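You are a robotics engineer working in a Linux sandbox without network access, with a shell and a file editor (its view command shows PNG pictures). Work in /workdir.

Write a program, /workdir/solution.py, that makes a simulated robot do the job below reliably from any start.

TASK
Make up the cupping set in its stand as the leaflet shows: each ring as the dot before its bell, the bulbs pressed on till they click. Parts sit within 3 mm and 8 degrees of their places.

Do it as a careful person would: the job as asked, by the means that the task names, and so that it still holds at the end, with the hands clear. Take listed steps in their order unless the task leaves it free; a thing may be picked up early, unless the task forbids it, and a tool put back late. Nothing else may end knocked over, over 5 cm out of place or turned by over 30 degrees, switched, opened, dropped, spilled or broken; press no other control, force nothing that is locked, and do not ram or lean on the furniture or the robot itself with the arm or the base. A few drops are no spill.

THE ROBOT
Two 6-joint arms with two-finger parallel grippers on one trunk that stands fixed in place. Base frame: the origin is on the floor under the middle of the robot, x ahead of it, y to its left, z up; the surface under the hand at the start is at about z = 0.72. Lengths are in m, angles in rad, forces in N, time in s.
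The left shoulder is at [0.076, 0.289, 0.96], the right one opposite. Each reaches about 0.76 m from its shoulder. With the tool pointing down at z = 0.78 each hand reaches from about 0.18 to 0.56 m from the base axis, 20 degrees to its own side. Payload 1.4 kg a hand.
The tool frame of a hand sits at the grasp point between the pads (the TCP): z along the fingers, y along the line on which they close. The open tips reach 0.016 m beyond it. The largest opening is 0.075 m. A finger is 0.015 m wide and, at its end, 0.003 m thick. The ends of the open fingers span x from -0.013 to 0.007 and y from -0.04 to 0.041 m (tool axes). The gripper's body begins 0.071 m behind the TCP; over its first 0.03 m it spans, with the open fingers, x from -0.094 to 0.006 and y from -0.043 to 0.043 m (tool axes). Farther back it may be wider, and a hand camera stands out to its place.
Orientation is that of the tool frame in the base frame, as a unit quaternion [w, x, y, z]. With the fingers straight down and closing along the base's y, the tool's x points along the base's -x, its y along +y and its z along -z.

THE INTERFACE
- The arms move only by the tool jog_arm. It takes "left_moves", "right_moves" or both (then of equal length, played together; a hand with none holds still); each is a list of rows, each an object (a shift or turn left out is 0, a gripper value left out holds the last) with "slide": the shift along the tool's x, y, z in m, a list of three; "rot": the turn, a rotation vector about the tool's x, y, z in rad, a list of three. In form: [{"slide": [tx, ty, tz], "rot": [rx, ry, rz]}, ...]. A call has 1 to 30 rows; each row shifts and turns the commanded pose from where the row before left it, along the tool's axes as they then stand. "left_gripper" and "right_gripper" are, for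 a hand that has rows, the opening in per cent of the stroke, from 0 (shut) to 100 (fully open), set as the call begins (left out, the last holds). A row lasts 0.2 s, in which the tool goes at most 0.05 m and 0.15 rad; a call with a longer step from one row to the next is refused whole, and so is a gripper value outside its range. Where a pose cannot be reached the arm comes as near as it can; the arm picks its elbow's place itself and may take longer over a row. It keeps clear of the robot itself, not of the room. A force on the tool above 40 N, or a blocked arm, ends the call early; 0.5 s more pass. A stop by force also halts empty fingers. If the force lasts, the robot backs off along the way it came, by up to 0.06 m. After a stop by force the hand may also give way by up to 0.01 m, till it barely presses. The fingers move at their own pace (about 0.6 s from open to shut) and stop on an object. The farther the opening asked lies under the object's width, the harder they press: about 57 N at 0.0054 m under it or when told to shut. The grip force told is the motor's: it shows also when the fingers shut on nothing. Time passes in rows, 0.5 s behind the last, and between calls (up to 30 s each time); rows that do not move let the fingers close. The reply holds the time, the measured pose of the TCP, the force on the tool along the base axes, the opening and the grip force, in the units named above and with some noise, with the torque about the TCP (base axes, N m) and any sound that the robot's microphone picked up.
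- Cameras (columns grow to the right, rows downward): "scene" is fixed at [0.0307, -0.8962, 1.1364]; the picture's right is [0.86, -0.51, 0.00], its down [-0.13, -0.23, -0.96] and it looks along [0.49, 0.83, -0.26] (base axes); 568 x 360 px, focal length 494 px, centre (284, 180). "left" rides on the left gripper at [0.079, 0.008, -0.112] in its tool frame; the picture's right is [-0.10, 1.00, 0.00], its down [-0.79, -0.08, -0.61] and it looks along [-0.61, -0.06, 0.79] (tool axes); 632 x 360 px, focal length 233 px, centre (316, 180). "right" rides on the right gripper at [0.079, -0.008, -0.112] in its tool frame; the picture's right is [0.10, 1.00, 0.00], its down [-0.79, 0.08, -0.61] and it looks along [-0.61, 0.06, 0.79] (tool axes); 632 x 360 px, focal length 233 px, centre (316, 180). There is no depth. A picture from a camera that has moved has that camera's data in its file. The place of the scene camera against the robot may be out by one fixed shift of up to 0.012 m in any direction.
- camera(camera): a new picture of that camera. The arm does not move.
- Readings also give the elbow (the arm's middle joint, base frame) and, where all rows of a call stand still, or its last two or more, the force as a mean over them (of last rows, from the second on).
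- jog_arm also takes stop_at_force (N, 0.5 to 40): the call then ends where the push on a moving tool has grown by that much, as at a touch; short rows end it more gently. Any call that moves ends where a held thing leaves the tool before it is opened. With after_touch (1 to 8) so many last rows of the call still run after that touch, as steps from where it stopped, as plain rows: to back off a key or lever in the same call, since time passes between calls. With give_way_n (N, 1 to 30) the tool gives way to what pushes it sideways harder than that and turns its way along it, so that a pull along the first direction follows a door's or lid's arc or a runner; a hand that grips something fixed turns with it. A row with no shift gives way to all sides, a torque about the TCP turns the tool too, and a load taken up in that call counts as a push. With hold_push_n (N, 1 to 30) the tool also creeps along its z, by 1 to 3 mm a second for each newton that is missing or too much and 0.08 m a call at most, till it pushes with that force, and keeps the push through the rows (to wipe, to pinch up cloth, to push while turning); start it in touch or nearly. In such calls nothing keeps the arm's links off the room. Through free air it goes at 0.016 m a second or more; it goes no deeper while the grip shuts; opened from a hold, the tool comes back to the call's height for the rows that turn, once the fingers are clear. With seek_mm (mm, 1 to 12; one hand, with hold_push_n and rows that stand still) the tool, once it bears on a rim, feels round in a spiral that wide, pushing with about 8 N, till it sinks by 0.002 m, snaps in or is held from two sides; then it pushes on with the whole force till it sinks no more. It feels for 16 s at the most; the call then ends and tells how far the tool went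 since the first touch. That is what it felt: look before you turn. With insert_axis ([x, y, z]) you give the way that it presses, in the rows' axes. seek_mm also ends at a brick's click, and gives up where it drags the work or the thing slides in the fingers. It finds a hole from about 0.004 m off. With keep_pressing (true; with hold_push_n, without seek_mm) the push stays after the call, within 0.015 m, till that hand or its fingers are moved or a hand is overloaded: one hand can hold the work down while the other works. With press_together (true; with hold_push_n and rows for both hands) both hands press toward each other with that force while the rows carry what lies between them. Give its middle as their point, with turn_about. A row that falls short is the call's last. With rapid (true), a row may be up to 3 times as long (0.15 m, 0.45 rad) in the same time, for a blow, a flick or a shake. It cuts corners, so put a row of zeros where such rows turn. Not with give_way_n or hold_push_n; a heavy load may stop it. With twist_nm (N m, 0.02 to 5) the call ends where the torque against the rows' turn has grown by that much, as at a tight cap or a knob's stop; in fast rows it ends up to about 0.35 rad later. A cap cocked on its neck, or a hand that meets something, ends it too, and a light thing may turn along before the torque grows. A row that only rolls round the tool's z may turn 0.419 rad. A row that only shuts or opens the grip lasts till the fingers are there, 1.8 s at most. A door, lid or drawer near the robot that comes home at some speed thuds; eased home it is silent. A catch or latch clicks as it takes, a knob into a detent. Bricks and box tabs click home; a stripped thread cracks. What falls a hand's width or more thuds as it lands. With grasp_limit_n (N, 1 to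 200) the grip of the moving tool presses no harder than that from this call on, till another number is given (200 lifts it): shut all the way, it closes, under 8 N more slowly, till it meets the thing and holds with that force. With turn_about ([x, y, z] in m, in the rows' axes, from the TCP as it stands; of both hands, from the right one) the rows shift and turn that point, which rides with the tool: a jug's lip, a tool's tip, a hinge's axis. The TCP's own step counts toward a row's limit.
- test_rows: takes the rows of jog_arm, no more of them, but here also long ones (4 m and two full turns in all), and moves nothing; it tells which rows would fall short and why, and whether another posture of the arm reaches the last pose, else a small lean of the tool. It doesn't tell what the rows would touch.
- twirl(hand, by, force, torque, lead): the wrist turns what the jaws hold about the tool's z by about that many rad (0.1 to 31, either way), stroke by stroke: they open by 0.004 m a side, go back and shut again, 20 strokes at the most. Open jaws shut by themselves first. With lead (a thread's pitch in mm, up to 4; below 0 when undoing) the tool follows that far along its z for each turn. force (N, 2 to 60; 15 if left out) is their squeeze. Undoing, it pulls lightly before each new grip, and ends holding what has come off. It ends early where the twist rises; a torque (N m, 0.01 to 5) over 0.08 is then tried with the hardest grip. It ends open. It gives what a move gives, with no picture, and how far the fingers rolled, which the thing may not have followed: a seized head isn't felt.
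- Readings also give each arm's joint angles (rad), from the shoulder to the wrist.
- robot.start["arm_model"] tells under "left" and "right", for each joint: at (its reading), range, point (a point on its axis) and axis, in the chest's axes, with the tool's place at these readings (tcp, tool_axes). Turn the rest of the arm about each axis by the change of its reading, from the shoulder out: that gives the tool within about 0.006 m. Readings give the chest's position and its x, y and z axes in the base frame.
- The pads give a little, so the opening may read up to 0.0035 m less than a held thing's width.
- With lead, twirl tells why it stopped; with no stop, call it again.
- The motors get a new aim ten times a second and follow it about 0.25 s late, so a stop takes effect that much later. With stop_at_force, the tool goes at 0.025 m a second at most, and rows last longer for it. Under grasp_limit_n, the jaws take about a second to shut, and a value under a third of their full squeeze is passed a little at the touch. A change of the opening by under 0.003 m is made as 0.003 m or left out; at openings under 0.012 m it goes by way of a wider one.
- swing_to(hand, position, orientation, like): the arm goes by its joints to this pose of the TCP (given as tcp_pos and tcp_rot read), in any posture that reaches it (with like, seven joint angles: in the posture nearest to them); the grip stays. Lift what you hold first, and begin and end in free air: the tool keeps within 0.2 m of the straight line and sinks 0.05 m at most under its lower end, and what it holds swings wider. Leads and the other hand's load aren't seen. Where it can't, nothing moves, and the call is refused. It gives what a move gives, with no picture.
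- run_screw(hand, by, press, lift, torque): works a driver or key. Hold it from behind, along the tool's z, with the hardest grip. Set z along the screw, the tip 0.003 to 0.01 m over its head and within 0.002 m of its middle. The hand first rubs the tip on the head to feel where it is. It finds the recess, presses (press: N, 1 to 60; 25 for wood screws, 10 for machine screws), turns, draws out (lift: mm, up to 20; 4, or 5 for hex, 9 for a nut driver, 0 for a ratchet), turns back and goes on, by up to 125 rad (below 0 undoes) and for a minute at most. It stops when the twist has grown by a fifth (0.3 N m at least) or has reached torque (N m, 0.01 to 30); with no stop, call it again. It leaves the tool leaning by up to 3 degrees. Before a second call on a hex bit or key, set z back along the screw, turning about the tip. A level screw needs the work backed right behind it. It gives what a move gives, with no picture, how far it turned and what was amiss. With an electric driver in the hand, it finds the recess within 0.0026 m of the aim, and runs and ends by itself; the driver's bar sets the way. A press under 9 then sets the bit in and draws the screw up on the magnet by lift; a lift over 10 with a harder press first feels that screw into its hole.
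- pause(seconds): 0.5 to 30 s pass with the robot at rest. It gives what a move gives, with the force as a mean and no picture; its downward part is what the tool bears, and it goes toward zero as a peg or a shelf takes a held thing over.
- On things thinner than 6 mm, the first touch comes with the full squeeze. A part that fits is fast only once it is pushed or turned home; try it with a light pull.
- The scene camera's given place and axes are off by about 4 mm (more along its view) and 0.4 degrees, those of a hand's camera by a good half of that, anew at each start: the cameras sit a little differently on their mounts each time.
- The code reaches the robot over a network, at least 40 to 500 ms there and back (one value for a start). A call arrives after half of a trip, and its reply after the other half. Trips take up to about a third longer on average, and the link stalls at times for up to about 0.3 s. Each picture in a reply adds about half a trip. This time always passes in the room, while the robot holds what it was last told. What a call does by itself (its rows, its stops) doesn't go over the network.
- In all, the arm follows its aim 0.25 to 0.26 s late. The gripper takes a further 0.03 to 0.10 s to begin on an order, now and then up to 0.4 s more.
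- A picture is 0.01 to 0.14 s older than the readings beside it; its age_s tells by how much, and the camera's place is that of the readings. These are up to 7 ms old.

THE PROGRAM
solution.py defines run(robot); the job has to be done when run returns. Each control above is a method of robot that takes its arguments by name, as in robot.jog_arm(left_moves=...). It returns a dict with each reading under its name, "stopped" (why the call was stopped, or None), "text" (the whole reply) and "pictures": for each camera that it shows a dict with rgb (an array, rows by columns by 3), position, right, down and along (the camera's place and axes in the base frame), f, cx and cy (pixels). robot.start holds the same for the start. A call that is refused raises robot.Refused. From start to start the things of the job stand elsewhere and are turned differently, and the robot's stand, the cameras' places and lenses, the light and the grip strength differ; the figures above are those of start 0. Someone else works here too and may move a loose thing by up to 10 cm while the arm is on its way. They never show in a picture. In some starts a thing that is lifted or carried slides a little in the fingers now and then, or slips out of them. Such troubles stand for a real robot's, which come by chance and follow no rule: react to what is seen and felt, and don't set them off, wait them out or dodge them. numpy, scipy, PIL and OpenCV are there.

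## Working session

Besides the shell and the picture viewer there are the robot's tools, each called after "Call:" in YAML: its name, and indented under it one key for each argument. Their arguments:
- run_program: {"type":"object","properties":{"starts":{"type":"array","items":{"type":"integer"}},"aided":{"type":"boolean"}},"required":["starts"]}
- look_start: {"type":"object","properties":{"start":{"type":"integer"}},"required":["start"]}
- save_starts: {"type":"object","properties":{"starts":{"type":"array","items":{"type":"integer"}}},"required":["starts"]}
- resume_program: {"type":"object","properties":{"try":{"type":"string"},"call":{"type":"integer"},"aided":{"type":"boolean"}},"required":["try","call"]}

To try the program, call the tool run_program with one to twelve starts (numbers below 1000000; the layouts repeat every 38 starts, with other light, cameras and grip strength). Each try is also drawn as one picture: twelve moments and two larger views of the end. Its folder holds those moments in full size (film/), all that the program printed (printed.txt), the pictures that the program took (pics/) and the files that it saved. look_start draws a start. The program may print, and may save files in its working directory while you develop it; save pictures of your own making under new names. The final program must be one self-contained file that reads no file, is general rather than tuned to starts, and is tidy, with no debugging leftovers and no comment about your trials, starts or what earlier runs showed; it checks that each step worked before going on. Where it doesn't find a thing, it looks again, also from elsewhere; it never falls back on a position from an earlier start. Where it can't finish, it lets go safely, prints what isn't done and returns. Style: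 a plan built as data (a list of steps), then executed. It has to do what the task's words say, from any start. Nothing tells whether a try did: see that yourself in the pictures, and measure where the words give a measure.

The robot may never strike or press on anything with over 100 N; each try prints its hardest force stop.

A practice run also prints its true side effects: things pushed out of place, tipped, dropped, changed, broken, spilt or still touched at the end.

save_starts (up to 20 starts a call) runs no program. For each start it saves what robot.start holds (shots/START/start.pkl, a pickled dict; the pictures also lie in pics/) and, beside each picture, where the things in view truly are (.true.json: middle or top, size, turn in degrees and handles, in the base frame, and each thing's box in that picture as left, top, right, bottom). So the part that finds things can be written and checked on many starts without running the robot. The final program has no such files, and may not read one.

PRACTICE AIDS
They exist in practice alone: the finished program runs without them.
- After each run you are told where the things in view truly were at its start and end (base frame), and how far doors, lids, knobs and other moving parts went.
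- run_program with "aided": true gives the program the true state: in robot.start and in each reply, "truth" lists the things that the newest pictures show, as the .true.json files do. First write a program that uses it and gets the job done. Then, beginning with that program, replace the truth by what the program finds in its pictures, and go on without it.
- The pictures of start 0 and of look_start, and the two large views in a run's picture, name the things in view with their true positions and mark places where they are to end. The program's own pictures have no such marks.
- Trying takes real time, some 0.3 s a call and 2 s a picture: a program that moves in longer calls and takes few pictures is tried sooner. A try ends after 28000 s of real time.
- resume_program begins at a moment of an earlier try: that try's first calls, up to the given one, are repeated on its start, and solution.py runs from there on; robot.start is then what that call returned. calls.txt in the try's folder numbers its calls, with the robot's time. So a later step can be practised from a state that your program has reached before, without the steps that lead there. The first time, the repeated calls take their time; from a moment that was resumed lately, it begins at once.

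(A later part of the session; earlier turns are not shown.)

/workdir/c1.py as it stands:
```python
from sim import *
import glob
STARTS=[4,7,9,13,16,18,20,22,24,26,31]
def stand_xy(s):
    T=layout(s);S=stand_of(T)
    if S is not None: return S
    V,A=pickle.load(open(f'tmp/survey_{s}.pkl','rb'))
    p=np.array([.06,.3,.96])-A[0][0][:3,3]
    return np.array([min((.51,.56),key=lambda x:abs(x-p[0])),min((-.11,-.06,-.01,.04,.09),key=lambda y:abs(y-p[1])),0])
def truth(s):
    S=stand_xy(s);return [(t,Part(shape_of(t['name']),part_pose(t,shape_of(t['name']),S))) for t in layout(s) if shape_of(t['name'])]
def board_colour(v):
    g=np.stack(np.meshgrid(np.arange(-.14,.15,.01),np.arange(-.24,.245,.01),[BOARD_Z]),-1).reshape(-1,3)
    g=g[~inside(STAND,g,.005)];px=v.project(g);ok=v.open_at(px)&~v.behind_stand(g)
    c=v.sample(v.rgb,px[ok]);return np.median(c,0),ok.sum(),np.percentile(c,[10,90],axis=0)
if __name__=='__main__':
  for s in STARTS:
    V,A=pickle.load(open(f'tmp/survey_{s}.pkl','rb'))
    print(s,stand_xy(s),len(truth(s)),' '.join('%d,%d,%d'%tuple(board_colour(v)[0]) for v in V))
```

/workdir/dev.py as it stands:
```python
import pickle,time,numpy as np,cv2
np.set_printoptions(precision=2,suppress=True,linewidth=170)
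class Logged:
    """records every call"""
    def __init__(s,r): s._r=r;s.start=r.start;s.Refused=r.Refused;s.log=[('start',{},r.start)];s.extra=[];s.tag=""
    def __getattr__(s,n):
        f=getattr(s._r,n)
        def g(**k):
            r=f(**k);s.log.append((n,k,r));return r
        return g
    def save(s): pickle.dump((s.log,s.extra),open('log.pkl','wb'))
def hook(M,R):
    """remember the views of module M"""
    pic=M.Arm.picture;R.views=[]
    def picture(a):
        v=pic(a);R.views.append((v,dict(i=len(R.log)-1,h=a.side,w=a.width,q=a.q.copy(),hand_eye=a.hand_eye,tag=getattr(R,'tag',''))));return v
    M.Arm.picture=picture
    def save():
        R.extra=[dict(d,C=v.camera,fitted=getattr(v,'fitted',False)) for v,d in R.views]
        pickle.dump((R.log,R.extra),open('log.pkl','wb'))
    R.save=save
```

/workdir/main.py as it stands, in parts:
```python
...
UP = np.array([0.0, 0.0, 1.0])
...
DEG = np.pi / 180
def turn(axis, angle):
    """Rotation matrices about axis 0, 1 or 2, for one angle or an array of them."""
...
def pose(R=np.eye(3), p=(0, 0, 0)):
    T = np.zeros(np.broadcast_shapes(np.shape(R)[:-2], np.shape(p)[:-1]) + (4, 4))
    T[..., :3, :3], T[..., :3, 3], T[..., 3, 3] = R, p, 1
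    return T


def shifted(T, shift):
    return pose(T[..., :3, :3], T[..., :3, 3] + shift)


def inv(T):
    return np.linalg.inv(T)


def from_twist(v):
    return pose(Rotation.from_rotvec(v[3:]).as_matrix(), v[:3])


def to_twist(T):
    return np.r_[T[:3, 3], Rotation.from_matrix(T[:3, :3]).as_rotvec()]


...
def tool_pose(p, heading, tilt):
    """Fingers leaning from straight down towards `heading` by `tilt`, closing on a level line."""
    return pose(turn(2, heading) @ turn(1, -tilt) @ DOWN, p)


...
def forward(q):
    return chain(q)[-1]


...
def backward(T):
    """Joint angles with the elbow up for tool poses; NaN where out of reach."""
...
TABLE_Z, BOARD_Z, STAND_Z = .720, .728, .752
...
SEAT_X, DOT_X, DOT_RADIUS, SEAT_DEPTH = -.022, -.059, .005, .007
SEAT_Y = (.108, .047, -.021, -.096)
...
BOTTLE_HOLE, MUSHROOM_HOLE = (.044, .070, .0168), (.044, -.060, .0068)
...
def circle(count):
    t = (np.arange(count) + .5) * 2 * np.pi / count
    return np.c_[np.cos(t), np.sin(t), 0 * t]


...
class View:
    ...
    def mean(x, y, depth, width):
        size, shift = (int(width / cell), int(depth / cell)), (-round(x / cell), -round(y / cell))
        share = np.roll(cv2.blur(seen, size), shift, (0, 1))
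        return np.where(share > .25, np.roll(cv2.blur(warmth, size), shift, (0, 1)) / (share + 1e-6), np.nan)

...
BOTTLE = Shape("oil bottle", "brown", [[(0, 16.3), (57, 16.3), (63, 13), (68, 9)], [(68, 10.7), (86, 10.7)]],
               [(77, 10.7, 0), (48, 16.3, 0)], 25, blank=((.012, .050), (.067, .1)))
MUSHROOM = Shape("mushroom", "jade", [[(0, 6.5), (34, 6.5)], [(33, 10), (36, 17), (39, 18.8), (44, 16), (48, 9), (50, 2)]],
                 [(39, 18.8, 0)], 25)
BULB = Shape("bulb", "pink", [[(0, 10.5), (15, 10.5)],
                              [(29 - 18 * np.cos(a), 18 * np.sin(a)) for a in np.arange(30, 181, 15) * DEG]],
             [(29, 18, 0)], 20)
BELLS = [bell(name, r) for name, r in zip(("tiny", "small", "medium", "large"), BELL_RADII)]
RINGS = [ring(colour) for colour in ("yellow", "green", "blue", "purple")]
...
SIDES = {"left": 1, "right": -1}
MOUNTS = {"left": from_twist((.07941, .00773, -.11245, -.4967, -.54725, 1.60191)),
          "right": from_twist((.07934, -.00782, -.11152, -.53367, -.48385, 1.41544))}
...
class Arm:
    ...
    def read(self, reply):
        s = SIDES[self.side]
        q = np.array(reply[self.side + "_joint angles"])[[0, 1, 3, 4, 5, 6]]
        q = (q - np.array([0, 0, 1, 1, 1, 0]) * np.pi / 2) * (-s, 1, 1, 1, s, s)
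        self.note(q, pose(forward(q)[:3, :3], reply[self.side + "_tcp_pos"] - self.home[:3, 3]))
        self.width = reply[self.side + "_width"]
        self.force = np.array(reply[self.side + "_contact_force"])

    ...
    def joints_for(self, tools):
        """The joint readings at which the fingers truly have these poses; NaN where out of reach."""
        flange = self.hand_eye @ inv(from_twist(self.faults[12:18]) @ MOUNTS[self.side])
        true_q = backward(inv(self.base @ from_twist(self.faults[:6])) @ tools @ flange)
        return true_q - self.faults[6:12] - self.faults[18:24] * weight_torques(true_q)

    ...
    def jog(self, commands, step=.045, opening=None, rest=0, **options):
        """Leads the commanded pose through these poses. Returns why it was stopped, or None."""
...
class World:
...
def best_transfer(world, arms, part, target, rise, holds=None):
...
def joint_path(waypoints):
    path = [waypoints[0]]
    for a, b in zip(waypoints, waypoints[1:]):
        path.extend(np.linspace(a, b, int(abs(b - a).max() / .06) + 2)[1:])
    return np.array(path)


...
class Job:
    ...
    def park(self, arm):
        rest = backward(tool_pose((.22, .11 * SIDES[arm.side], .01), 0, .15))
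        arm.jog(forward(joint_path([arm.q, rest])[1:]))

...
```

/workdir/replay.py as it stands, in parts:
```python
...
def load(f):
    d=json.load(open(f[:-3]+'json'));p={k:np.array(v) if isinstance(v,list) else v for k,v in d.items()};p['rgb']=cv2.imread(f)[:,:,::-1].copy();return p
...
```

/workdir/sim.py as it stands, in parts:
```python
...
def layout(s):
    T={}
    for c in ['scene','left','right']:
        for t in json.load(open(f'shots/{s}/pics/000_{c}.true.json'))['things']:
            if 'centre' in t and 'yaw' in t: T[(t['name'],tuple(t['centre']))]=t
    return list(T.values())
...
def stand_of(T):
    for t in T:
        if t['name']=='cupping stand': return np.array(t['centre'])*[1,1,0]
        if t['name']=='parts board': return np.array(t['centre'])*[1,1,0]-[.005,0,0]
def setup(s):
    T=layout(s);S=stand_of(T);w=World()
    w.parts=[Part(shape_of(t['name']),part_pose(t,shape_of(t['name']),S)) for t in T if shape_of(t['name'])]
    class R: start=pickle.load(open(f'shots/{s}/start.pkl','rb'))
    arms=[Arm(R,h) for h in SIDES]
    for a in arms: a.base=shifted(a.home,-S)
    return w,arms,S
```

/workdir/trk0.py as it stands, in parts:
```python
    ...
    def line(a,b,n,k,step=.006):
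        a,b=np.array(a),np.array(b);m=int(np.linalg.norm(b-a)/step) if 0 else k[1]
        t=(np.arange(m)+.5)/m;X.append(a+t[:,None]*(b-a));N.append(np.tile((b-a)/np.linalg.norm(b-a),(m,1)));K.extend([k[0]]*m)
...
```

```bash
cd /workdir && python3 - <<'E'
p='/workdir/sim.py';s=open(p).read()
s=s.replace("def setup(s):\n    T=layout(s);S=stand_of(T);w=World()","""STANDS={2:(56,4),3:(56,4),4:(56,-11),5:(56,9),9:(51,-11),10:(51,-1),13:(56,-6),14:(56,-1),16:(56,-11),17:(51,-1),20:(56,4),21:(51,-6),24:(56,9),26:(56,-11),28:(51,-1),29:(51,-1),31:(56,4),32:(56,-1),33:(56,-6),34:(56,-6),37:(56,4)}
def stand_at(s): return np.r_[STANDS[s%38],0]/100 if s%38 in STANDS else stand_of(layout(s%38))
def setup(s):
    T=layout(s);S=stand_at(s);w=World()""")
open(p,'w').write(s)
E
cat > p1.py <<'E'
from sim import *
import sys
def targets(w):
    by=lambda sh:[p for p in w.parts if p.shape is sh]
    st=[(by(BOTTLE)[0],pose(p=(*BOTTLE_HOLE[:2],STAND_Z-.012)),.02),(by(MUSHROOM)[0],pose(p=(*MUSHROOM_HOLE[:2],STAND_Z-.015)),.022)]
    st+=[(by(b)[0],pose(p=(SEAT_X,y,STAND_Z-SEAT_DEPTH)),.015) for b,y in zip(BELLS,SEAT_Y)]
    st+=[(r,pose(p=(SEAT_X,y,STAND_Z-SEAT_DEPTH+.041)),.028) for r,y in zip(by(RINGS[0]),SEAT_Y)]
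    st+=[(r,pose(p=(SEAT_X,y,STAND_Z-SEAT_DEPTH+.051)),.018) for r,y in zip(sorted(by(BULB),key=lambda p:-p.pose[1,3]),SEAT_Y)]
    return st
if __name__=='__main__':
  for s in map(int,sys.argv[1:]):
    w,arms,S=setup(s);out=[];t0=time.time()
    for part,T,rise in targets(w):
        t=best_transfer(w,arms,part,T,rise)
        if t is None: out.append(part.shape.name[:4]+':--')
        else:
            l=lambda X:np.arccos(-X[2,2])/DEG
            out.append('%s:%s%d/%d,%d,%d(%.1f)'%(part.shape.name[:2],t.arm.side[0],t.hold.tilt/DEG,l(t.pick),t.arm.joints_for(t.pick)[2]/DEG,t.arm.joints_for(t.place)[2]/DEG,t.cost))
        part.pose=T
    print(s,'%.0fs'%(time.time()-t0),' '.join(out),flush=True)
E
(python3 p1.py $(seq 0 2 18) > tmp/o1 & python3 p1.py $(seq 1 2 19) > tmp/o2; wait); cat tmp/o1 tmp/o2
```

```text
0 10s oi:r25/25,-38,-52(0.7) mu:l40/40,-27,-54(1.3) ti:l5/4,-26,-49(0.7) sm:l14/14,-30,-43(0.9) me:r5/4,-47,-36(0.7) la:r0/0,-15,-31(0.7) ye:l20/15,-40,-13(1.5) ye:r0/0,18,-48(2.1) ye:r0/0,9,-46(2.3) ye:r0/0,32,-35(2.6) bu:l-50/25,15,-44(2.0) bu:l-35/40,43,-40(1.6) bu:r55/20,33,35(1.6) bu:r50/25,-21,38(1.2)
2 8s oi:r50/50,7,-50(1.8) mu:l40/40,-1,-39(1.2) ti:l5/4,-25,-53(0.8) sm:l45/45,-65,15(5.7) me:r45/45,-64,0(5.3) la:r14/14,-16,-45(0.9) ye:l0/0,1,-47(1.6) ye:l0/0,-51,-47(2.2) yell:-- ye:r0/0,-22,-52(3.3) bu:l45/29,21,18(1.4) bu:l45/29,2,10(1.2) bu:l20/19,-50,-51(0.6) bu:r-35/41,60,-37(1.5)
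4 7s oi:r40/40,-51,-23(1.2) mu:r50/50,-55,10(2.5) tiny:-- sm:l45/45,-58,-15(2.8) me:r29/29,-40,1(1.4) la:r5/4,-28,-41(0.7) ye:r-14/14,-46,-52(3.5) ye:r0/0,26,-50(2.4) ye:r20/13,33,-17(2.7) ye:r0/0,19,-47(2.6) bu:l45/29,-12,-1(1.1) bu:l50/24,-35,-16(1.3) bu:r45/37,45,18(2.7) bu:r5/4,2,-48(0.3)
6 11s oi:r35/35,-48,-12(1.0) mu:r40/40,-46,12(1.3) ti:l10/10,-16,-54(0.9) sm:l20/19,-25,-46(1.1) me:r25/25,-43,9(1.1) la:r0/0,-31,-25(0.7) ye:r0/0,-36,-48(1.8) ye:r0/0,26,-48(1.9) ye:r0/0,43,-40(2.2) ye:r0/8,17,-27(2.4) bu:l-45/30,31,-46(1.6) bu:l-75/26,-40,-57(5.5) bu:r0/0,11,-44(0.2) bu:r45/29,-23,36(1.2)
8 9s oi:r59/59,-27,-50(2.4) mu:l40/40,-40,-25(1.2) ti:l5/4,-45,-41(0.7) sm:l40/40,-45,15(2.1) me:r29/29,-35,-45(1.4) la:r20/19,-9,-46(1.0) ye:l0/0,16,-48(1.6) ye:l20/12,-20,-16(1.9) ye:l0/0,0,-48(2.7) ye:r-14/14,-50,-50(4.8) bu:l45/29,-23,22(1.3) bu:l45/29,-1,17(1.2) bu:l14/14,-39,-50(0.4) bu:r25/25,18,-39(0.6)
10 12s oi:r35/35,-22,-40(1.0) mu:l35/35,-21,-43(1.0) ti:l5/4,-19,-32(0.7) sm:l45/45,-52,20(3.9) me:r10/10,-46,-38(0.8) la:r0/0,-15,-43(0.7) ye:l0/0,29,-47(1.5) ye:l0/0,-13,-46(2.0) ye:l25/11,-46,-23(2.7) ye:r0/0,-21,-47(2.6) bu:l-40/35,73,-36(1.4) bu:l40/30,-7,11(1.1) bu:r10/10,16,-47(0.3) bu:r5/4,16,-36(0.3)
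12 13s oi:r35/35,6,-40(1.0) mu:l40/40,-41,-30(1.2) ti:l5/4,-7,-32(0.7) sm:r29/29,-54,-12(1.8) me:r25/25,-46,-5(1.1) la:r0/0,-19,-43(0.7) ye:l0/0,25,-47(1.5) ye:l5/13,-37,-48(1.9) ye:r0/0,9,-46(2.4) ye:r0/0,23,-47(2.6) bu:l-50/28,59,-26(2.1) bu:l45/30,-12,14(1.2) bu:r10/10,16,-47(0.3) bu:r5/4,16,-36(0.3)
14 10s oi:r50/50,-55,-30(1.9) mu:l45/45,-37,-45(1.5) ti:l10/10,-35,-49(0.8) sm:r45/45,-45,-4(4.1) me:r20/19,-38,-37(1.0) la:r10/10,-21,-46(0.8) ye:l0/0,11,-49(1.8) ye:r-29/13,15,-55(3.1) ye:r-5/4,9,-53(3.5) ye:r14/23,11,-33(3.3) bu:l55/20,28,24(1.5) bu:l55/20,-33,13(1.3) bu:r20/19,15,-46(0.5) bu:r50/21,1,20(1.4)
16 6s oi:r40/40,-50,-23(1.2) mu:l59/59,0,-61(3.7) tiny:-- smal:-- me:r40/40,-41,15(2.1) la:r5/4,-28,-41(0.7) ye:l-10/10,0,-57(3.8) ye:r0/0,27,-50(2.4) ye:r0/0,9,-47(2.4) ye:r0/0,5,-47(2.6) bu:l80/5,-44,27(2.2) bulb:-- bu:r10/10,9,-48(0.3) bu:r80/33,-23,47(3.4)
18 11s oi:r35/35,-34,-52(1.0) mu:r45/45,-41,-2(1.5) ti:l14/11,-44,-48(0.9) sm:l40/40,-47,-9(2.1) me:r14/14,-52,-37(1.0) la:r5/4,-29,-51(0.7) ye:l-5/4,-47,-50(2.2) ye:r-10/10,6,-53(3.4) ye:r0/0,2,-47(2.6) ye:r0/0,34,-48(2.7) bu:l-35/40,61,-45(1.5) bu:r45/30,-25,1(1.3) bu:r14/14,13,-45(0.4) bu:r10/10,9,-42(0.3)
1 10s oi:l45/45,-48,15(1.5) mu:l29/29,-38,-23(0.8) ti:l5/4,-7,-15(0.7) sm:l29/29,-37,16(1.4) me:r25/25,-53,-33(1.3) la:r10/10,-13,-49(0.8) ye:l0/0,38,-28(1.5) ye:l0/0,13,-39(1.8) ye:l0/0,-39,-48(2.3) ye:r14/7,-19,-35(2.7) bu:l55/20,-29,45(1.3) bu:l50/25,19,35(1.3) bu:l20/19,-36,-12(0.5) bu:r59/15,-34,29(1.4)
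3 8s oi:r50/50,-32,-50(1.8) mu:l40/40,-18,-39(1.2) ti:l5/4,-28,-53(0.8) smal:-- medi:-- la:r14/14,-16,-45(0.9) ye:l0/0,0,-47(1.6) ye:r50/22,23,-9(3.0) ye:l-10/10,-36,-49(3.8) ye:r0/0,-46,-52(3.3) bu:l-40/34,12,-51(1.6) bu:l45/29,-14,10(1.1) bu:l20/19,-50,-51(0.6) bu:r50/24,-38,14(1.2)
5 9s oi:r59/59,-26,-50(2.4) mu:l35/35,-38,-36(1.0) ti:l5/4,-26,-41(0.7) sm:l14/14,-47,-27(0.9) me:l45/45,-63,13(5.3) la:r20/19,-19,-46(1.0) ye:l0/0,23,-48(1.6) ye:l20/11,0,-16(2.5) ye:l-10/10,-59,-44(4.3) ye:r-14/14,-10,-50(4.6) bu:l75/8,-31,47(2.2) bu:l45/30,52,17(1.6) bu:l14/14,-39,-50(0.4) bu:r25/25,18,-39(0.6)
7 10s oi:r35/35,-42,-23(1.0) mu:l45/45,-45,-38(1.7) tiny:-- sm:l29/29,-41,-11(1.4) me:r29/29,-39,10(1.4) la:r0/0,-17,-31(0.7) ye:l45/18,33,23(2.5) ye:r0/0,32,-48(2.1) ye:r0/0,33,-46(2.3) ye:r0/0,36,-35(2.6) bu:l55/19,11,31(1.3) bu:l50/25,-27,9(1.3) bu:r5/4,15,-44(0.3) bu:r0/0,12,-38(0.2)
9 13s oi:r25/25,-49,-33(0.6) mu:r45/45,-51,18(1.5) ti:l14/14,-18,-39(0.9) sm:l20/19,-25,-46(1.1) medi:-- la:r0/0,-31,-25(0.7) ye:l14/14,11,-38(1.7) ye:r0/0,30,-48(1.9) ye:r0/0,17,-40(2.2) ye:r0/0,33,-27(2.6) bu:r-29/44,-13,-48(1.4) bu:l-35/40,15,-36(1.6) bu:r0/0,11,-44(0.2) bu:r0/0,12,-30(0.2)
11 11s oi:r35/35,-25,-40(1.0) mu:l35/35,-26,-43(1.0) ti:l5/4,-27,-32(0.7) sm:r45/45,-55,9(4.4) me:r35/35,-45,9(1.7) la:r0/0,-19,-43(0.7) ye:l0/0,28,-47(1.5) ye:r-10/10,13,-49(3.1) ye:r0/0,6,-46(2.4) ye:r0/0,0,-47(2.6) bu:l70/4,40,48(1.9) bu:l70/5,14,36(1.9) bu:r10/10,16,-47(0.3) bu:r5/4,16,-36(0.3)
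13 8s oi:r50/50,-54,-16(1.8) mush:-- tiny:-- sm:l40/40,-44,-9(2.1) me:r35/35,-57,2(2.0) la:r5/4,-29,-51(0.7) ye:l-5/4,-4,-50(2.2) ye:r-10/10,-1,-53(3.4) ye:r0/0,19,-47(2.6) ye:r0/0,-8,-48(2.7) bu:l45/29,2,6(1.2) bu:l50/25,-41,-2(1.3) bu:r14/14,13,-45(0.4) bu:r45/29,8,19(1.5)
15 13s oi:l40/40,-46,11(1.2) mu:r40/40,-54,-18(1.4) ti:l5/4,-1,-15(0.7) sm:l14/14,-46,-7(0.9) me:r20/19,-25,-50(1.0) la:r10/10,-13,-49(0.8) ye:l0/0,42,-28(1.5) yell:-- ye:l0/8,5,-48(2.1) ye:r0/0,1,-47(2.8) bu:l50/25,4,41(1.3) bu:l-40/35,56,-29(1.5) bu:l5/4,-45,-48(0.3) bu:r14/14,19,-41(0.4)
17 11s oi:r35/35,0,-40(1.0) mu:l35/35,-47,-43(1.5) ti:l5/4,-15,-32(0.7) sm:l25/25,-48,-8(1.2) me:r40/40,-40,15(2.1) la:r0/0,-36,-43(0.7) ye:l0/0,25,-47(1.5) ye:l0/0,-50,-46(2.1) ye:r0/0,14,-46(2.4) ye:r0/0,39,-47(2.6) bu:l-50/25,46,-25(2.0) bu:l45/29,27,14(1.5) bu:r10/10,16,-47(0.3) bu:r-65/48,68,-36(2.7)
19 7s oi:r40/40,-48,-36(1.2) mu:l50/50,-45,-56(1.9) ti:l14/14,-7,-48(0.9) smal:-- me:r45/45,-50,15(4.2) la:r5/4,-29,-51(0.7) ye:l-5/4,5,-50(2.2) ye:r-20/9,-9,-49(2.4) ye:r0/0,7,-47(2.6) ye:r0/0,9,-48(2.7) bu:l-40/36,37,-45(2.1) bu:l70/18,-44,16(2.4) bu:r14/14,13,-45(0.4) bu:r-29/45,33,-35(1.7)
```

```bash
cd /workdir
cat > solution.py <<'E'
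import sys; sys.path.insert(0,'/workdir')
import main
from main import *
from dev import *
def run(robot):
    J=Job(robot);rng=np.random.default_rng(1);L=[]
    for b in J.arms: J.park(b)
    for a,p,t in ((J.arms[0],(.42,-.18,-.08),.2),(J.arms[1],(.45,.2,-.08),.8)):
        q0=backward(tool_pose(p,np.arctan2(p[1],p[0]),t));a.jog(forward(joint_path([a.q,q0])[1:]),rest=2)
        qc=q0.copy()
        for k in range(60):
            size=rng.choice([.002,.005,.01,.02,.04]);d=rng.normal(size=6)*size-.15*(qc-q0)
            qb=a.q.copy();qc=qc+d;a.jog([forward(qc)],step=rng.choice([.01,.045]));rec=[qb,qc.copy(),a.q.copy()]
            if k%4==0:
                for _ in range(2): a.read(robot.pause(seconds=1));rec.append(a.q.copy())
            L.append((a.side,rec))
        J.park(a)
    pickle.dump(L,open('lag.pkl','wb'))
E
```

```text
(no output)
```

Call:
run_program:
  starts: [0,13]
  aided: true

```text
start 0: the program ran to its end; ended at 226 s after 186 calls; force stops 0; side effects: none; picture: runs/011_start0/film.png
truly, at the start (base frame, m): tiny cupping bell middle [0.49, 0.116, 0.759], turned -70.0 degrees; size ring middle [0.355, 0.016, 0.731], turned 131.0 degrees; small cupping bell middle [0.547, 0.14, 0.759], turned -90.0 degrees; size ring middle [0.311, -0.097, 0.725], turned 90.0 degrees; medium cupping bell middle [0.555, -0.26, 0.759], turned -90.0 degrees; size ring middle [0.296, -0.037, 0.725], turned 108.0 degrees; large cupping bell middle [0.478, -0.26, 0.759], turned -90.0 degrees; size ring middle [0.295, -0.159, 0.725], turned 162.0 degrees; glide oil bottle middle [0.613, -0.173, 0.771], turned -79.0 degrees; jade mushroom middle [0.623, 0.072, 0.753], turned -147.0 degrees; suction bulb middle [0.406, 0.238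, 0.736], turned -102.0 degrees; suction bulb middle [0.37, 0.091, 0.744], turned 2.0 degrees; suction bulb middle [0.417, -0.241, 0.744], turned 77.0 degrees; suction bulb middle [0.411, -0.343, 0.736], turned -145.0 degrees; cupping stand middle [0.51, -0.06, 0.74], turned -90.0 degrees; parts board middle [0.515, -0.06, 0.73], turned -90.0 degrees
truly, at the end (base frame, m): tiny cupping bell middle [0.49, 0.116, 0.759], turned -70.0 degrees; size ring middle [0.355, 0.016, 0.731], turned 131.0 degrees; small cupping bell middle [0.547, 0.14, 0.759], turned -90.0 degrees; size ring middle [0.311, -0.097, 0.725], turned 90.0 degrees; medium cupping bell middle [0.555, -0.26, 0.759], turned -90.0 degrees; size ring middle [0.296, -0.037, 0.725], turned 108.0 degrees; large cupping bell middle [0.478, -0.26, 0.759], turned -90.0 degrees; size ring middle [0.295, -0.159, 0.725], turned 162.0 degrees; glide oil bottle middle [0.613, -0.173, 0.771], turned -79.0 degrees; jade mushroom middle [0.623, 0.072, 0.753], turned -147.0 degrees; suction bulb middle [0.406, 0.238, 0.736], turned -102.0 degrees; suction bulb middle [0.37, 0.091, 0.744], turned 2.0 degrees; suction bulb middle [0.417, -0.241, 0.744], turned 77.0 degrees; suction bulb middle [0.411, -0.343, 0.736], turned -145.0 degrees; yellow toner plug middle [0.392, -0.384, 0.726], turned 90.0 degrees; purple toner plug middle [0.392, -0.427, 0.726], turned 90.0 degrees

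start 13: the program ran to its end; ended at 243 s after 186 calls; force stops 0; side effects: none; picture: runs/011_start13/film.png
truly, at the start (base frame, m): tiny cupping bell middle [0.533, 0.254, 0.734], turned -179.0 degrees; size ring middle [0.365, 0.088, 0.725], turned -35.0 degrees; small cupping bell middle [0.675, 0.107, 0.759], turned -107.0 degrees; size ring middle [0.326, -0.086, 0.725], turned -135.0 degrees; medium cupping bell middle [0.691, -0.234, 0.759], turned 118.0 degrees; size ring middle [0.358, -0.181, 0.725], turned -48.0 degrees; large cupping bell middle [0.528, -0.26, 0.759], turned -90.0 degrees; size ring middle [0.363, -0.034, 0.725], turned -73.0 degrees; glide oil bottle middle [0.708, -0.078, 0.771], turned -87.0 degrees; jade mushroom middle [0.703, -0.018, 0.753], turned -78.0 degrees; suction bulb middle [0.349, 0.035, 0.736], turned 176.0 degrees; suction bulb middle [0.344, 0.229, 0.736], turned 118.0 degrees; suction bulb middle [0.452, -0.205, 0.751], turned -90.0 degrees; suction bulb middle [0.496, -0.341, 0.736], turned -70.0 degrees; purple face towel middle [0.5, 0.376, 0.743], its own corners [[0.428, 0.454, 0.728], [0.422, 0.297, 0.739], [0.564, 0.305, 0.753], [0.516, 0.432, 0.763]], 29% lying open; white towel dish middle [0.5, 0.375, 0.74], turned -90.0 degrees
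truly, at the end (base frame, m): tiny cupping bell middle [0.533, 0.254, 0.734], turned -179.0 degrees; size ring middle [0.365, 0.088, 0.725], turned -35.0 degrees; small cupping bell middle [0.675, 0.107, 0.759], turned -107.0 degrees; size ring middle [0.326, -0.086, 0.725], turned -135.0 degrees; medium cupping bell middle [0.691, -0.234, 0.759], turned 118.0 degrees; size ring middle [0.358, -0.181, 0.725], turned -48.0 degrees; large cupping bell middle [0.528, -0.26, 0.759], turned -90.0 degrees; size ring middle [0.363, -0.034, 0.725], turned -73.0 degrees; glide oil bottle middle [0.708, -0.078, 0.771], turned -87.0 degrees; jade mushroom middle [0.703, -0.018, 0.753], turned -78.0 degrees; suction bulb middle [0.349, 0.035, 0.736], turned 176.0 degrees; suction bulb middle [0.344, 0.229, 0.736], turned 118.0 degrees; suction bulb middle [0.452, -0.205, 0.751], turned -90.0 degrees; suction bulb middle [0.496, -0.341, 0.736], turned -70.0 degrees; purple toner plug middle [0.442, -0.427, 0.726], turned 90.0 degrees; yellow toner plug middle [0.442, -0.384, 0.726], turned 90.0 degrees
```

```bash
cd /workdir && cat > l1.py <<'E'
from sim import *
im=np.full((1200,1800,3),255,np.uint8)
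for r,(s,h) in enumerate([(0,'left'),(0,'right'),(13,'left'),(13,'right')]):
    L=[x for a,x in pickle.load(open(f'runs/011_start{s}/lag.pkl','rb')) if a==h]
    for j in range(6):
        ox,oy=j*300+150,r*300+150
        cv2.line(im,(ox-140,oy),(ox+140,oy),(0,0,0));cv2.line(im,(ox,oy-140),(ox,oy+140),(0,0,0))
        for k in range(-2,3): cv2.line(im,(ox-3,oy+k*60),(ox+3,oy+k*60),(0,0,0));cv2.line(im,(ox+k*60,oy-3),(ox+k*60,oy+3),(0,0,0))
        for x in L:
            u=(x[1]-x[0])[j]*1000;v=(x[1]-x[2])[j]*1000
            P=lambda v:(int(ox+np.clip(u*2,-145,145)),int(oy-v*6))
            cv2.circle(im,P(v),2,(255,0,0),-1)
            if len(x)>3: cv2.line(im,P(v),P((x[1]-x[4])[j]*1000),(0,0,255),1)
cv2.imwrite('tmp/a.png',im)
E
rm -f tmp/a.png; python3 l1.py
```

```text
(no output)
```

View /workdir/tmp/a.png

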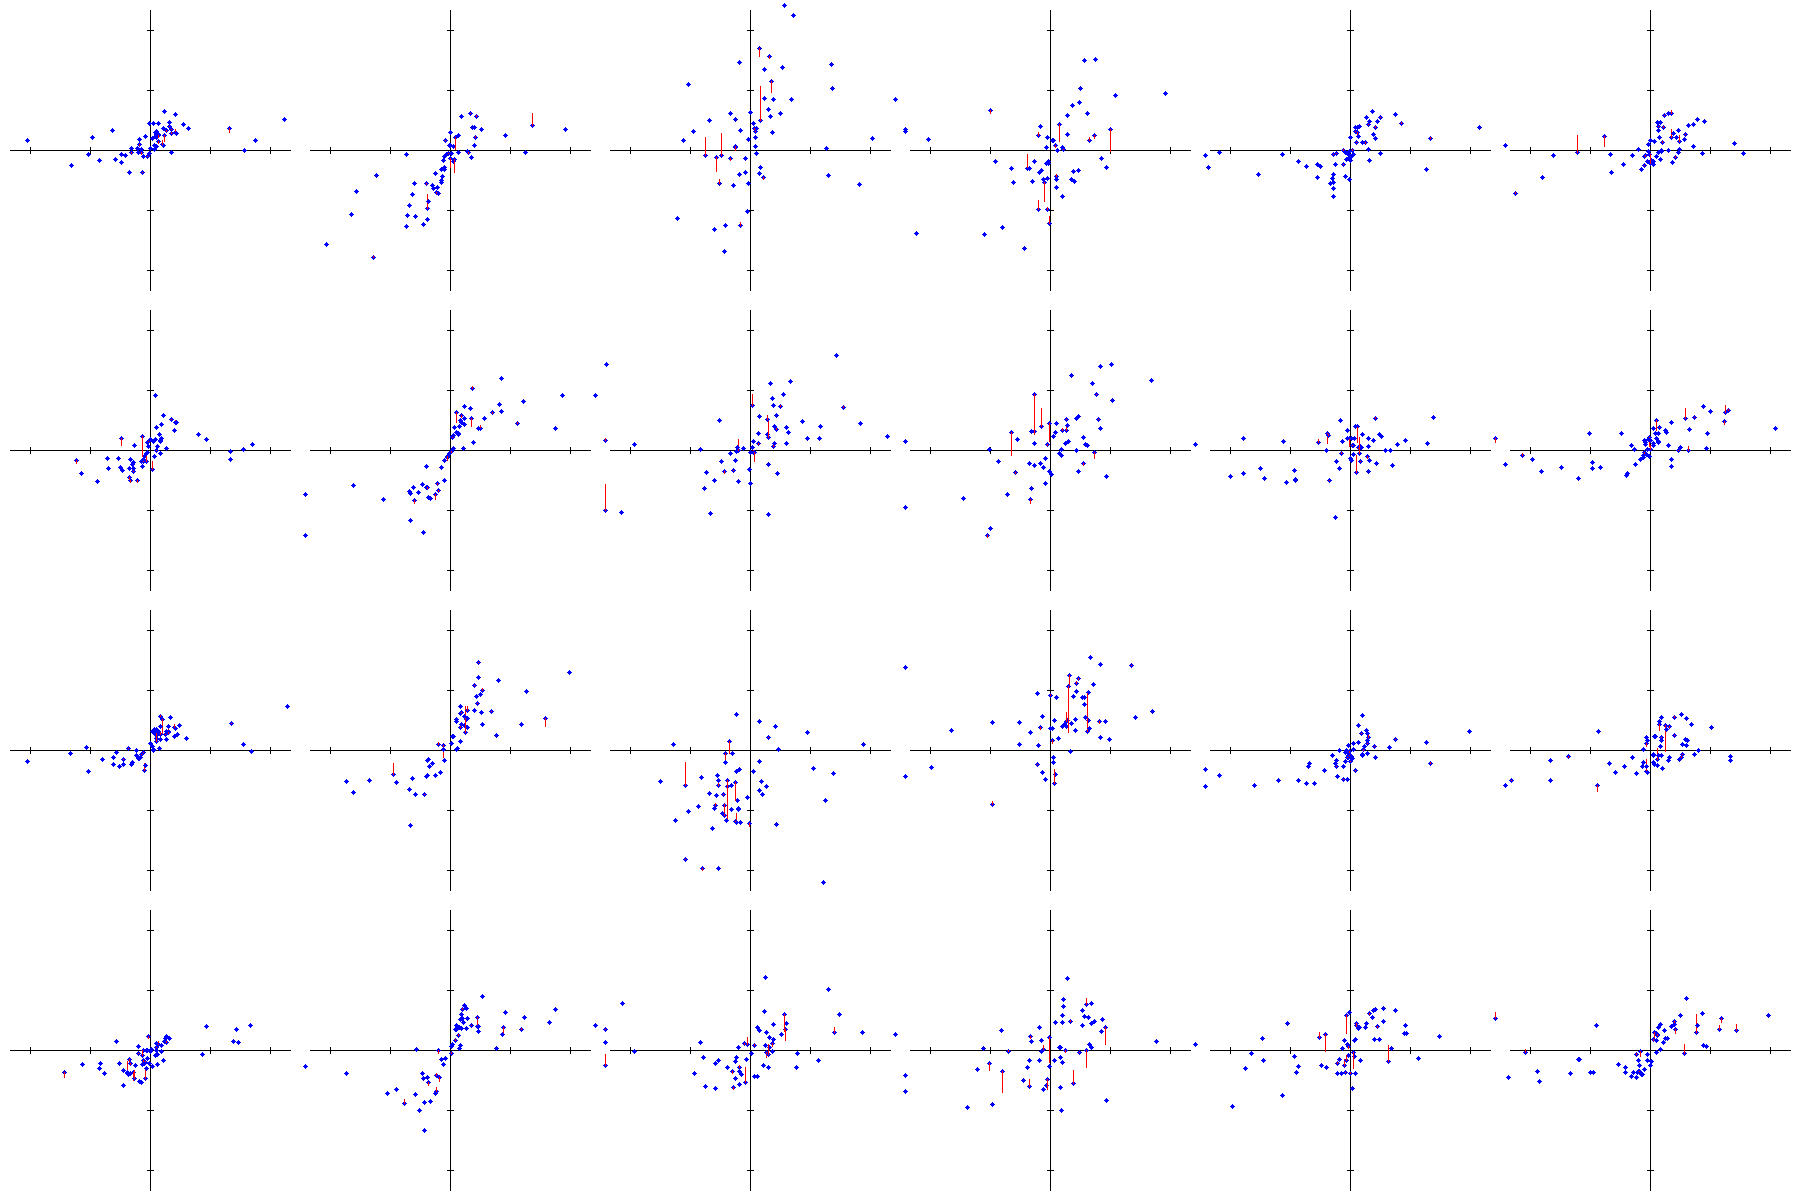

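```bash
cd /workdir && cat > l2.py <<'E'
from sim import *
log,_=pickle.load(open('runs/009_start13/log.pkl','rb'))
E=[]
for (n,k,r),(n2,k2,r2) in zip(log,log[1:]):
    if n=='jog_arm' and n2=='camera':
        h=k2['camera'];p=r2['pictures'][h];s=SIDES[h]
        C=pose(Rotation.from_matrix(np.array([p[k] for k in('right','down','along')]).T).as_matrix(),p['position'])@inv(MOUNTS[h])
        w,x,y,z=r[h+'_tcp_rot'];Rq=Rotation.from_quat([x,y,z,w]).as_matrix()
        q=np.array(r[h+"_joint angles"])[[0,1,3,4,5,6]];q=(q-np.array([0,0,1,1,1,0])*np.pi/2)*(-s,1,1,1,s,s)
        qc=backward(inv(pose(p=(.06,.3*s,.96)))@C)
        E.append(np.r_[to_twist(inv(C)@pose(Rq,r[h+'_tcp_pos'])),q-qc])
E=np.array(E)*1000;print(len(E),E.mean(0),E.std(0),sep='\n');print(r[h+'_tcp_rot'],r[h+'_tcp_pos'],r[h+'_joint angles'],p['right'],p['position']);print(r['text'])
E
python3 l2.py
```

```text
40
[-0.021 -0.158 -0.018  0.285 -0.222  1.203 -0.37  -0.471  1.157 -0.831 -0.186 -0.948]
[0.229 0.168 0.167 0.739 0.875 0.793 0.579 1.287 2.616 1.401 0.616 0.538]
[0.288, 0.021, 0.957, -0.035] [0.4827, -0.0684, 0.909] [0.77, 0.887, 0.0, 0.885, 0.873, 1.901, 0.641] [ 0.141  0.99  -0.001] [ 0.355 -0.05   0.958]
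time: 236.4
left_tcp_pos: [0.4827, -0.0684, 0.909]
left_tcp_rot: [0.288, 0.021, 0.957, -0.035]
left_contact_force: [5.9, -5.5, 1.3]
left_mean force: [-1.01, 0.82, -0.23]
left_wrist_torque: [0.04, 0.01, 0.0]
left_width: 0.0
left_grip_force: 39.5
left_joint angles: [0.77, 0.887, 0.0, 0.885, 0.873, 1.901, 0.641]
left_elbow: [0.221, 0.144, 1.1269]
right_tcp_pos: [0.2808, -0.4106, 0.9699]
right_tcp_rot: [0.073, -0.002, 0.997, -0.002]
right_contact_force: [0.5, 0.9, -0.2]
right_mean force: [0.91, 0.12, 0.38]
right_wrist_torque: [-0.02, 0.02, -0.03]
right_width: 0.0
right_grip_force: 41.3
right_joint angles: [-0.429, -0.068, 0.0, 1.915, 1.159, 1.511, -0.429]
right_elbow: [0.062, -0.3009, 1.2231]
left joints allow a turn about the tool's z of: [2.793, -1.396]
chest position: [-0.0001, 0.0001, 0.96]
chest axes: [[1.0, 0.0, 0.0], [0.0, 1.0, 0.0], [0.0, 0.0, 1.0]]
```

```bash
cd /workdir && cat > solution.py <<'E'
import sys; sys.path.insert(0,'/workdir')
import main
from main import *
from dev import *
def run(robot):
    J=Job(robot);rng=np.random.default_rng(1);f=open('out.txt','w')
    for b in J.arms: J.park(b)
    for a,p,t in ((J.arms[0],(.42,-.18,-.07),.2),(J.arms[1],(.45,.2,-.07),.8)):
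        for k in range(6):
            G=tool_pose(np.array(p)+rng.normal(size=3)*(.02,.02,0),np.arctan2(p[1],p[0])+rng.normal()*.3,t)
            a.jog(forward(joint_path([a.q,backward(shifted(G,UP*.05))])[1:]));out=[]
            Rr=turn(2,-a.q[0])
            last=shifted(G,UP*.05)
            for z in (.03,.02,.015,.01,.006,.003,.003,.003,.003,0,-.005,-.01):
                g=shifted(G,UP*z);miss=to_twist(inv(forward(a.q))@last);gain=(1,1,1,.4,.4,.4)
                a.jog([g@inv(last)@a.command@from_twist(miss*gain)],step=.045 if k%2 else .003,rest=k//3)
                last=g;out.append('%5.1f %4.1f %4.1f|'%tuple(Rr@(forward(a.q)[:3,3]-g[:3,3])*1000))
            print(a.side[0],k,''.join(out),file=f,flush=True)
        J.park(a)
E
```

```text
(no output)
```

Call:
run_program:
  starts: [0]
  aided: true

```text
start 0: the program ran to its end; ended at 188 s after 160 calls; force stops 0; side effects: none; picture: runs/012_start0/film.png
truly, at the start (base frame, m): tiny cupping bell middle [0.49, 0.116, 0.759], turned -70.0 degrees; size ring middle [0.355, 0.016, 0.731], turned 131.0 degrees; small cupping bell middle [0.547, 0.14, 0.759], turned -90.0 degrees; size ring middle [0.311, -0.097, 0.725], turned 90.0 degrees; medium cupping bell middle [0.555, -0.26, 0.759], turned -90.0 degrees; size ring middle [0.296, -0.037, 0.725], turned 108.0 degrees; large cupping bell middle [0.478, -0.26, 0.759], turned -90.0 degrees; size ring middle [0.295, -0.159, 0.725], turned 162.0 degrees; glide oil bottle middle [0.613, -0.173, 0.771], turned -79.0 degrees; jade mushroom middle [0.623, 0.072, 0.753], turned -147.0 degrees; suction bulb middle [0.406, 0.238, 0.736], turned -102.0 degrees; suction bulb middle [0.37, 0.091, 0.744], turned 2.0 degrees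; suction bulb middle [0.417, -0.241, 0.744], turned 77.0 degrees; suction bulb middle [0.411, -0.343, 0.736], turned -145.0 degrees; cupping stand middle [0.51, -0.06, 0.74], turned -90.0 degrees; parts board middle [0.515, -0.06, 0.73], turned -90.0 degrees
truly, at the end (base frame, m): tiny cupping bell middle [0.49, 0.116, 0.759], turned -70.0 degrees; size ring middle [0.355, 0.016, 0.731], turned 131.0 degrees; small cupping bell middle [0.547, 0.14, 0.759], turned -90.0 degrees; size ring middle [0.311, -0.097, 0.725], turned 90.0 degrees; medium cupping bell middle [0.555, -0.26, 0.759], turned -90.0 degrees; size ring middle [0.296, -0.037, 0.725], turned 108.0 degrees; large cupping bell middle [0.478, -0.26, 0.759], turned -90.0 degrees; size ring middle [0.295, -0.159, 0.725], turned 162.0 degrees; glide oil bottle middle [0.613, -0.173, 0.771], turned -79.0 degrees; jade mushroom middle [0.623, 0.072, 0.753], turned -147.0 degrees; suction bulb middle [0.406, 0.238, 0.736], turned -102.0 degrees; suction bulb middle [0.37, 0.091, 0.744], turned 2.0 degrees; suction bulb middle [0.417, -0.241, 0.744], turned 77.0 degrees; suction bulb middle [0.411, -0.343, 0.736], turned -145.0 degrees; yellow toner plug middle [0.392, -0.384, 0.726], turned 90.0 degrees; purple toner plug middle [0.392, -0.427, 0.726], turned 90.0 degrees
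```

```bash
cd /workdir && cat runs/012_start0/out.txt
```

```text
l 0   1.4 -0.3  1.7| -2.4  0.1 -7.5|  1.6 -0.4  5.5| -1.5  0.2 -1.4|  1.2 -0.3  1.8|  0.1  0.4 -1.1| -0.1  0.5 -1.2| -0.1 -0.3 -0.3|  0.1  0.0 -0.0|  0.4 -1.2  0.3|  0.3  1.3  2.1|  0.7  0.8  1.4|
l 1   1.1  0.6 -1.1| -1.7 -1.3 -1.1|  0.7 -0.4  2.0| -1.1 -0.2 -3.3| -0.2  0.2  1.7|  1.7 -0.5  3.5| -1.4  0.3 -4.5|  1.0 -0.5  2.2|  0.4  0.2  0.1| -1.3  0.4 -1.2|  0.5 -0.6  2.2|  1.0  0.1  1.8|
l 2  -0.3 -0.9  1.5| -0.2 -0.9 -1.5|  0.7 -0.4  1.9| -0.6  0.2 -2.1|  0.3  0.4  0.3| -0.7 -0.4 -0.6| -0.9  0.9 -0.6| -0.1 -1.2  0.6|  1.5 -0.6  1.9|  0.2  0.2  0.1| -0.3  0.7 -1.2|  1.2  0.4  3.9|
l 3  -0.9  0.2  0.8| -1.1  0.6 -1.1|  0.9 -0.2  3.1| -0.8 -0.1  0.1|  0.8 -1.2  1.4|  0.1 -0.1 -1.1|  0.1 -0.1 -1.1|  0.1  0.1 -1.1|  0.7 -0.6  0.4|  0.6 -0.5  2.5|  0.6 -0.5  0.4| -0.3 -0.1 -0.3|
l 4  -2.3 -0.2 -3.4|  1.3 -0.5  5.5| -0.2  0.7 -3.0|  0.2 -0.7 -0.9| -0.4  0.3 -0.3| -0.5  0.2 -0.7| -1.0  0.3 -0.2|  0.4 -1.4  1.9|  1.1  0.8  2.0| -1.8  1.6 -3.2|  1.1 -0.8  3.8|  0.7  0.1  1.1|
l 5  -1.7 -0.2 -0.6|  0.7  0.9  0.8|  2.1  0.7  2.8| -2.1  0.1 -3.8|  0.7 -0.5  3.5| -0.8 -0.2 -1.2|  0.6  0.3  1.5|  0.2 -0.7 -0.5|  0.2 -0.1 -0.4|  0.6  0.3  0.6| -0.6  0.5 -1.1| -0.4  0.5 -0.3|
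r 0  -0.5  0.1 -0.5|  0.7  0.6  1.2|  0.7 -0.1  0.2|  0.0  0.2 -0.4| -0.2  0.1  0.1|  1.4 -1.0  0.3| -1.5 -0.3 -2.6| -1.0  0.1 -2.0| -0.3  0.0 -0.6|  0.7  0.6  3.3|  0.8 -0.2  0.4| -0.1 -0.7  0.7|
r 1   0.6  1.0 -1.0|  0.1  0.6  0.5|  0.6  0.4 -0.2| -0.3  0.6  0.5|  0.4 -1.0  0.6|  0.6 -0.2  0.5| -0.1  0.4 -0.5| -0.1  0.4 -0.2| -0.4 -0.1 -0.3|  0.0 -1.5  1.5|  0.4  1.0  0.9| -0.6 -0.3 -0.7|
r 2   1.0 -0.5  7.6| -0.4 -0.9 -1.0| -0.3  0.2  0.3|  0.5 -0.5  0.2| -1.1  0.8 -0.0| -0.3 -0.6 -0.4|  0.4  1.0 -0.0|  0.5  0.4 -0.3|  0.5 -0.3 -0.3| -0.7  0.5  0.3|  0.6 -0.6  1.5| -0.1 -0.9 -0.8|
r 3  -1.3  0.6  3.7| -0.0 -0.6 -1.3|  0.3 -0.3  1.3| -0.5 -0.4  1.0|  0.6 -0.4  0.3|  0.1  0.9 -1.1| -0.4 -0.3 -1.5| -0.4 -0.3 -1.4| -0.5  0.2 -1.3| -0.5 -0.2  1.6|  2.0 -0.0  2.7| -1.5 -0.6 -0.8|
r 4   2.2  1.1  5.9| -0.3  1.2  1.3|  0.1  0.5 -1.1| -0.9 -0.1 -0.7| -0.2 -0.4  0.8|  1.0 -0.2  0.4|  0.8 -0.5  0.3|  0.1 -0.1 -1.3| -0.2 -1.1 -1.2| -0.2  0.2  1.1|  0.9  1.1  0.8| -1.4  0.5 -0.0|
r 5   3.3  0.0  6.2|  0.2  0.2 -1.5| -0.1  0.1  0.3|  0.2  0.5  0.7| -0.1 -0.3  1.4|  0.0 -0.4 -1.1|  0.1 -0.0 -0.8|  0.1 -0.0 -0.8| -0.3 -0.2 -1.0| -1.4 -0.3 -0.0|  0.5 -0.2  1.3|  0.2 -0.4 -0.1|
```

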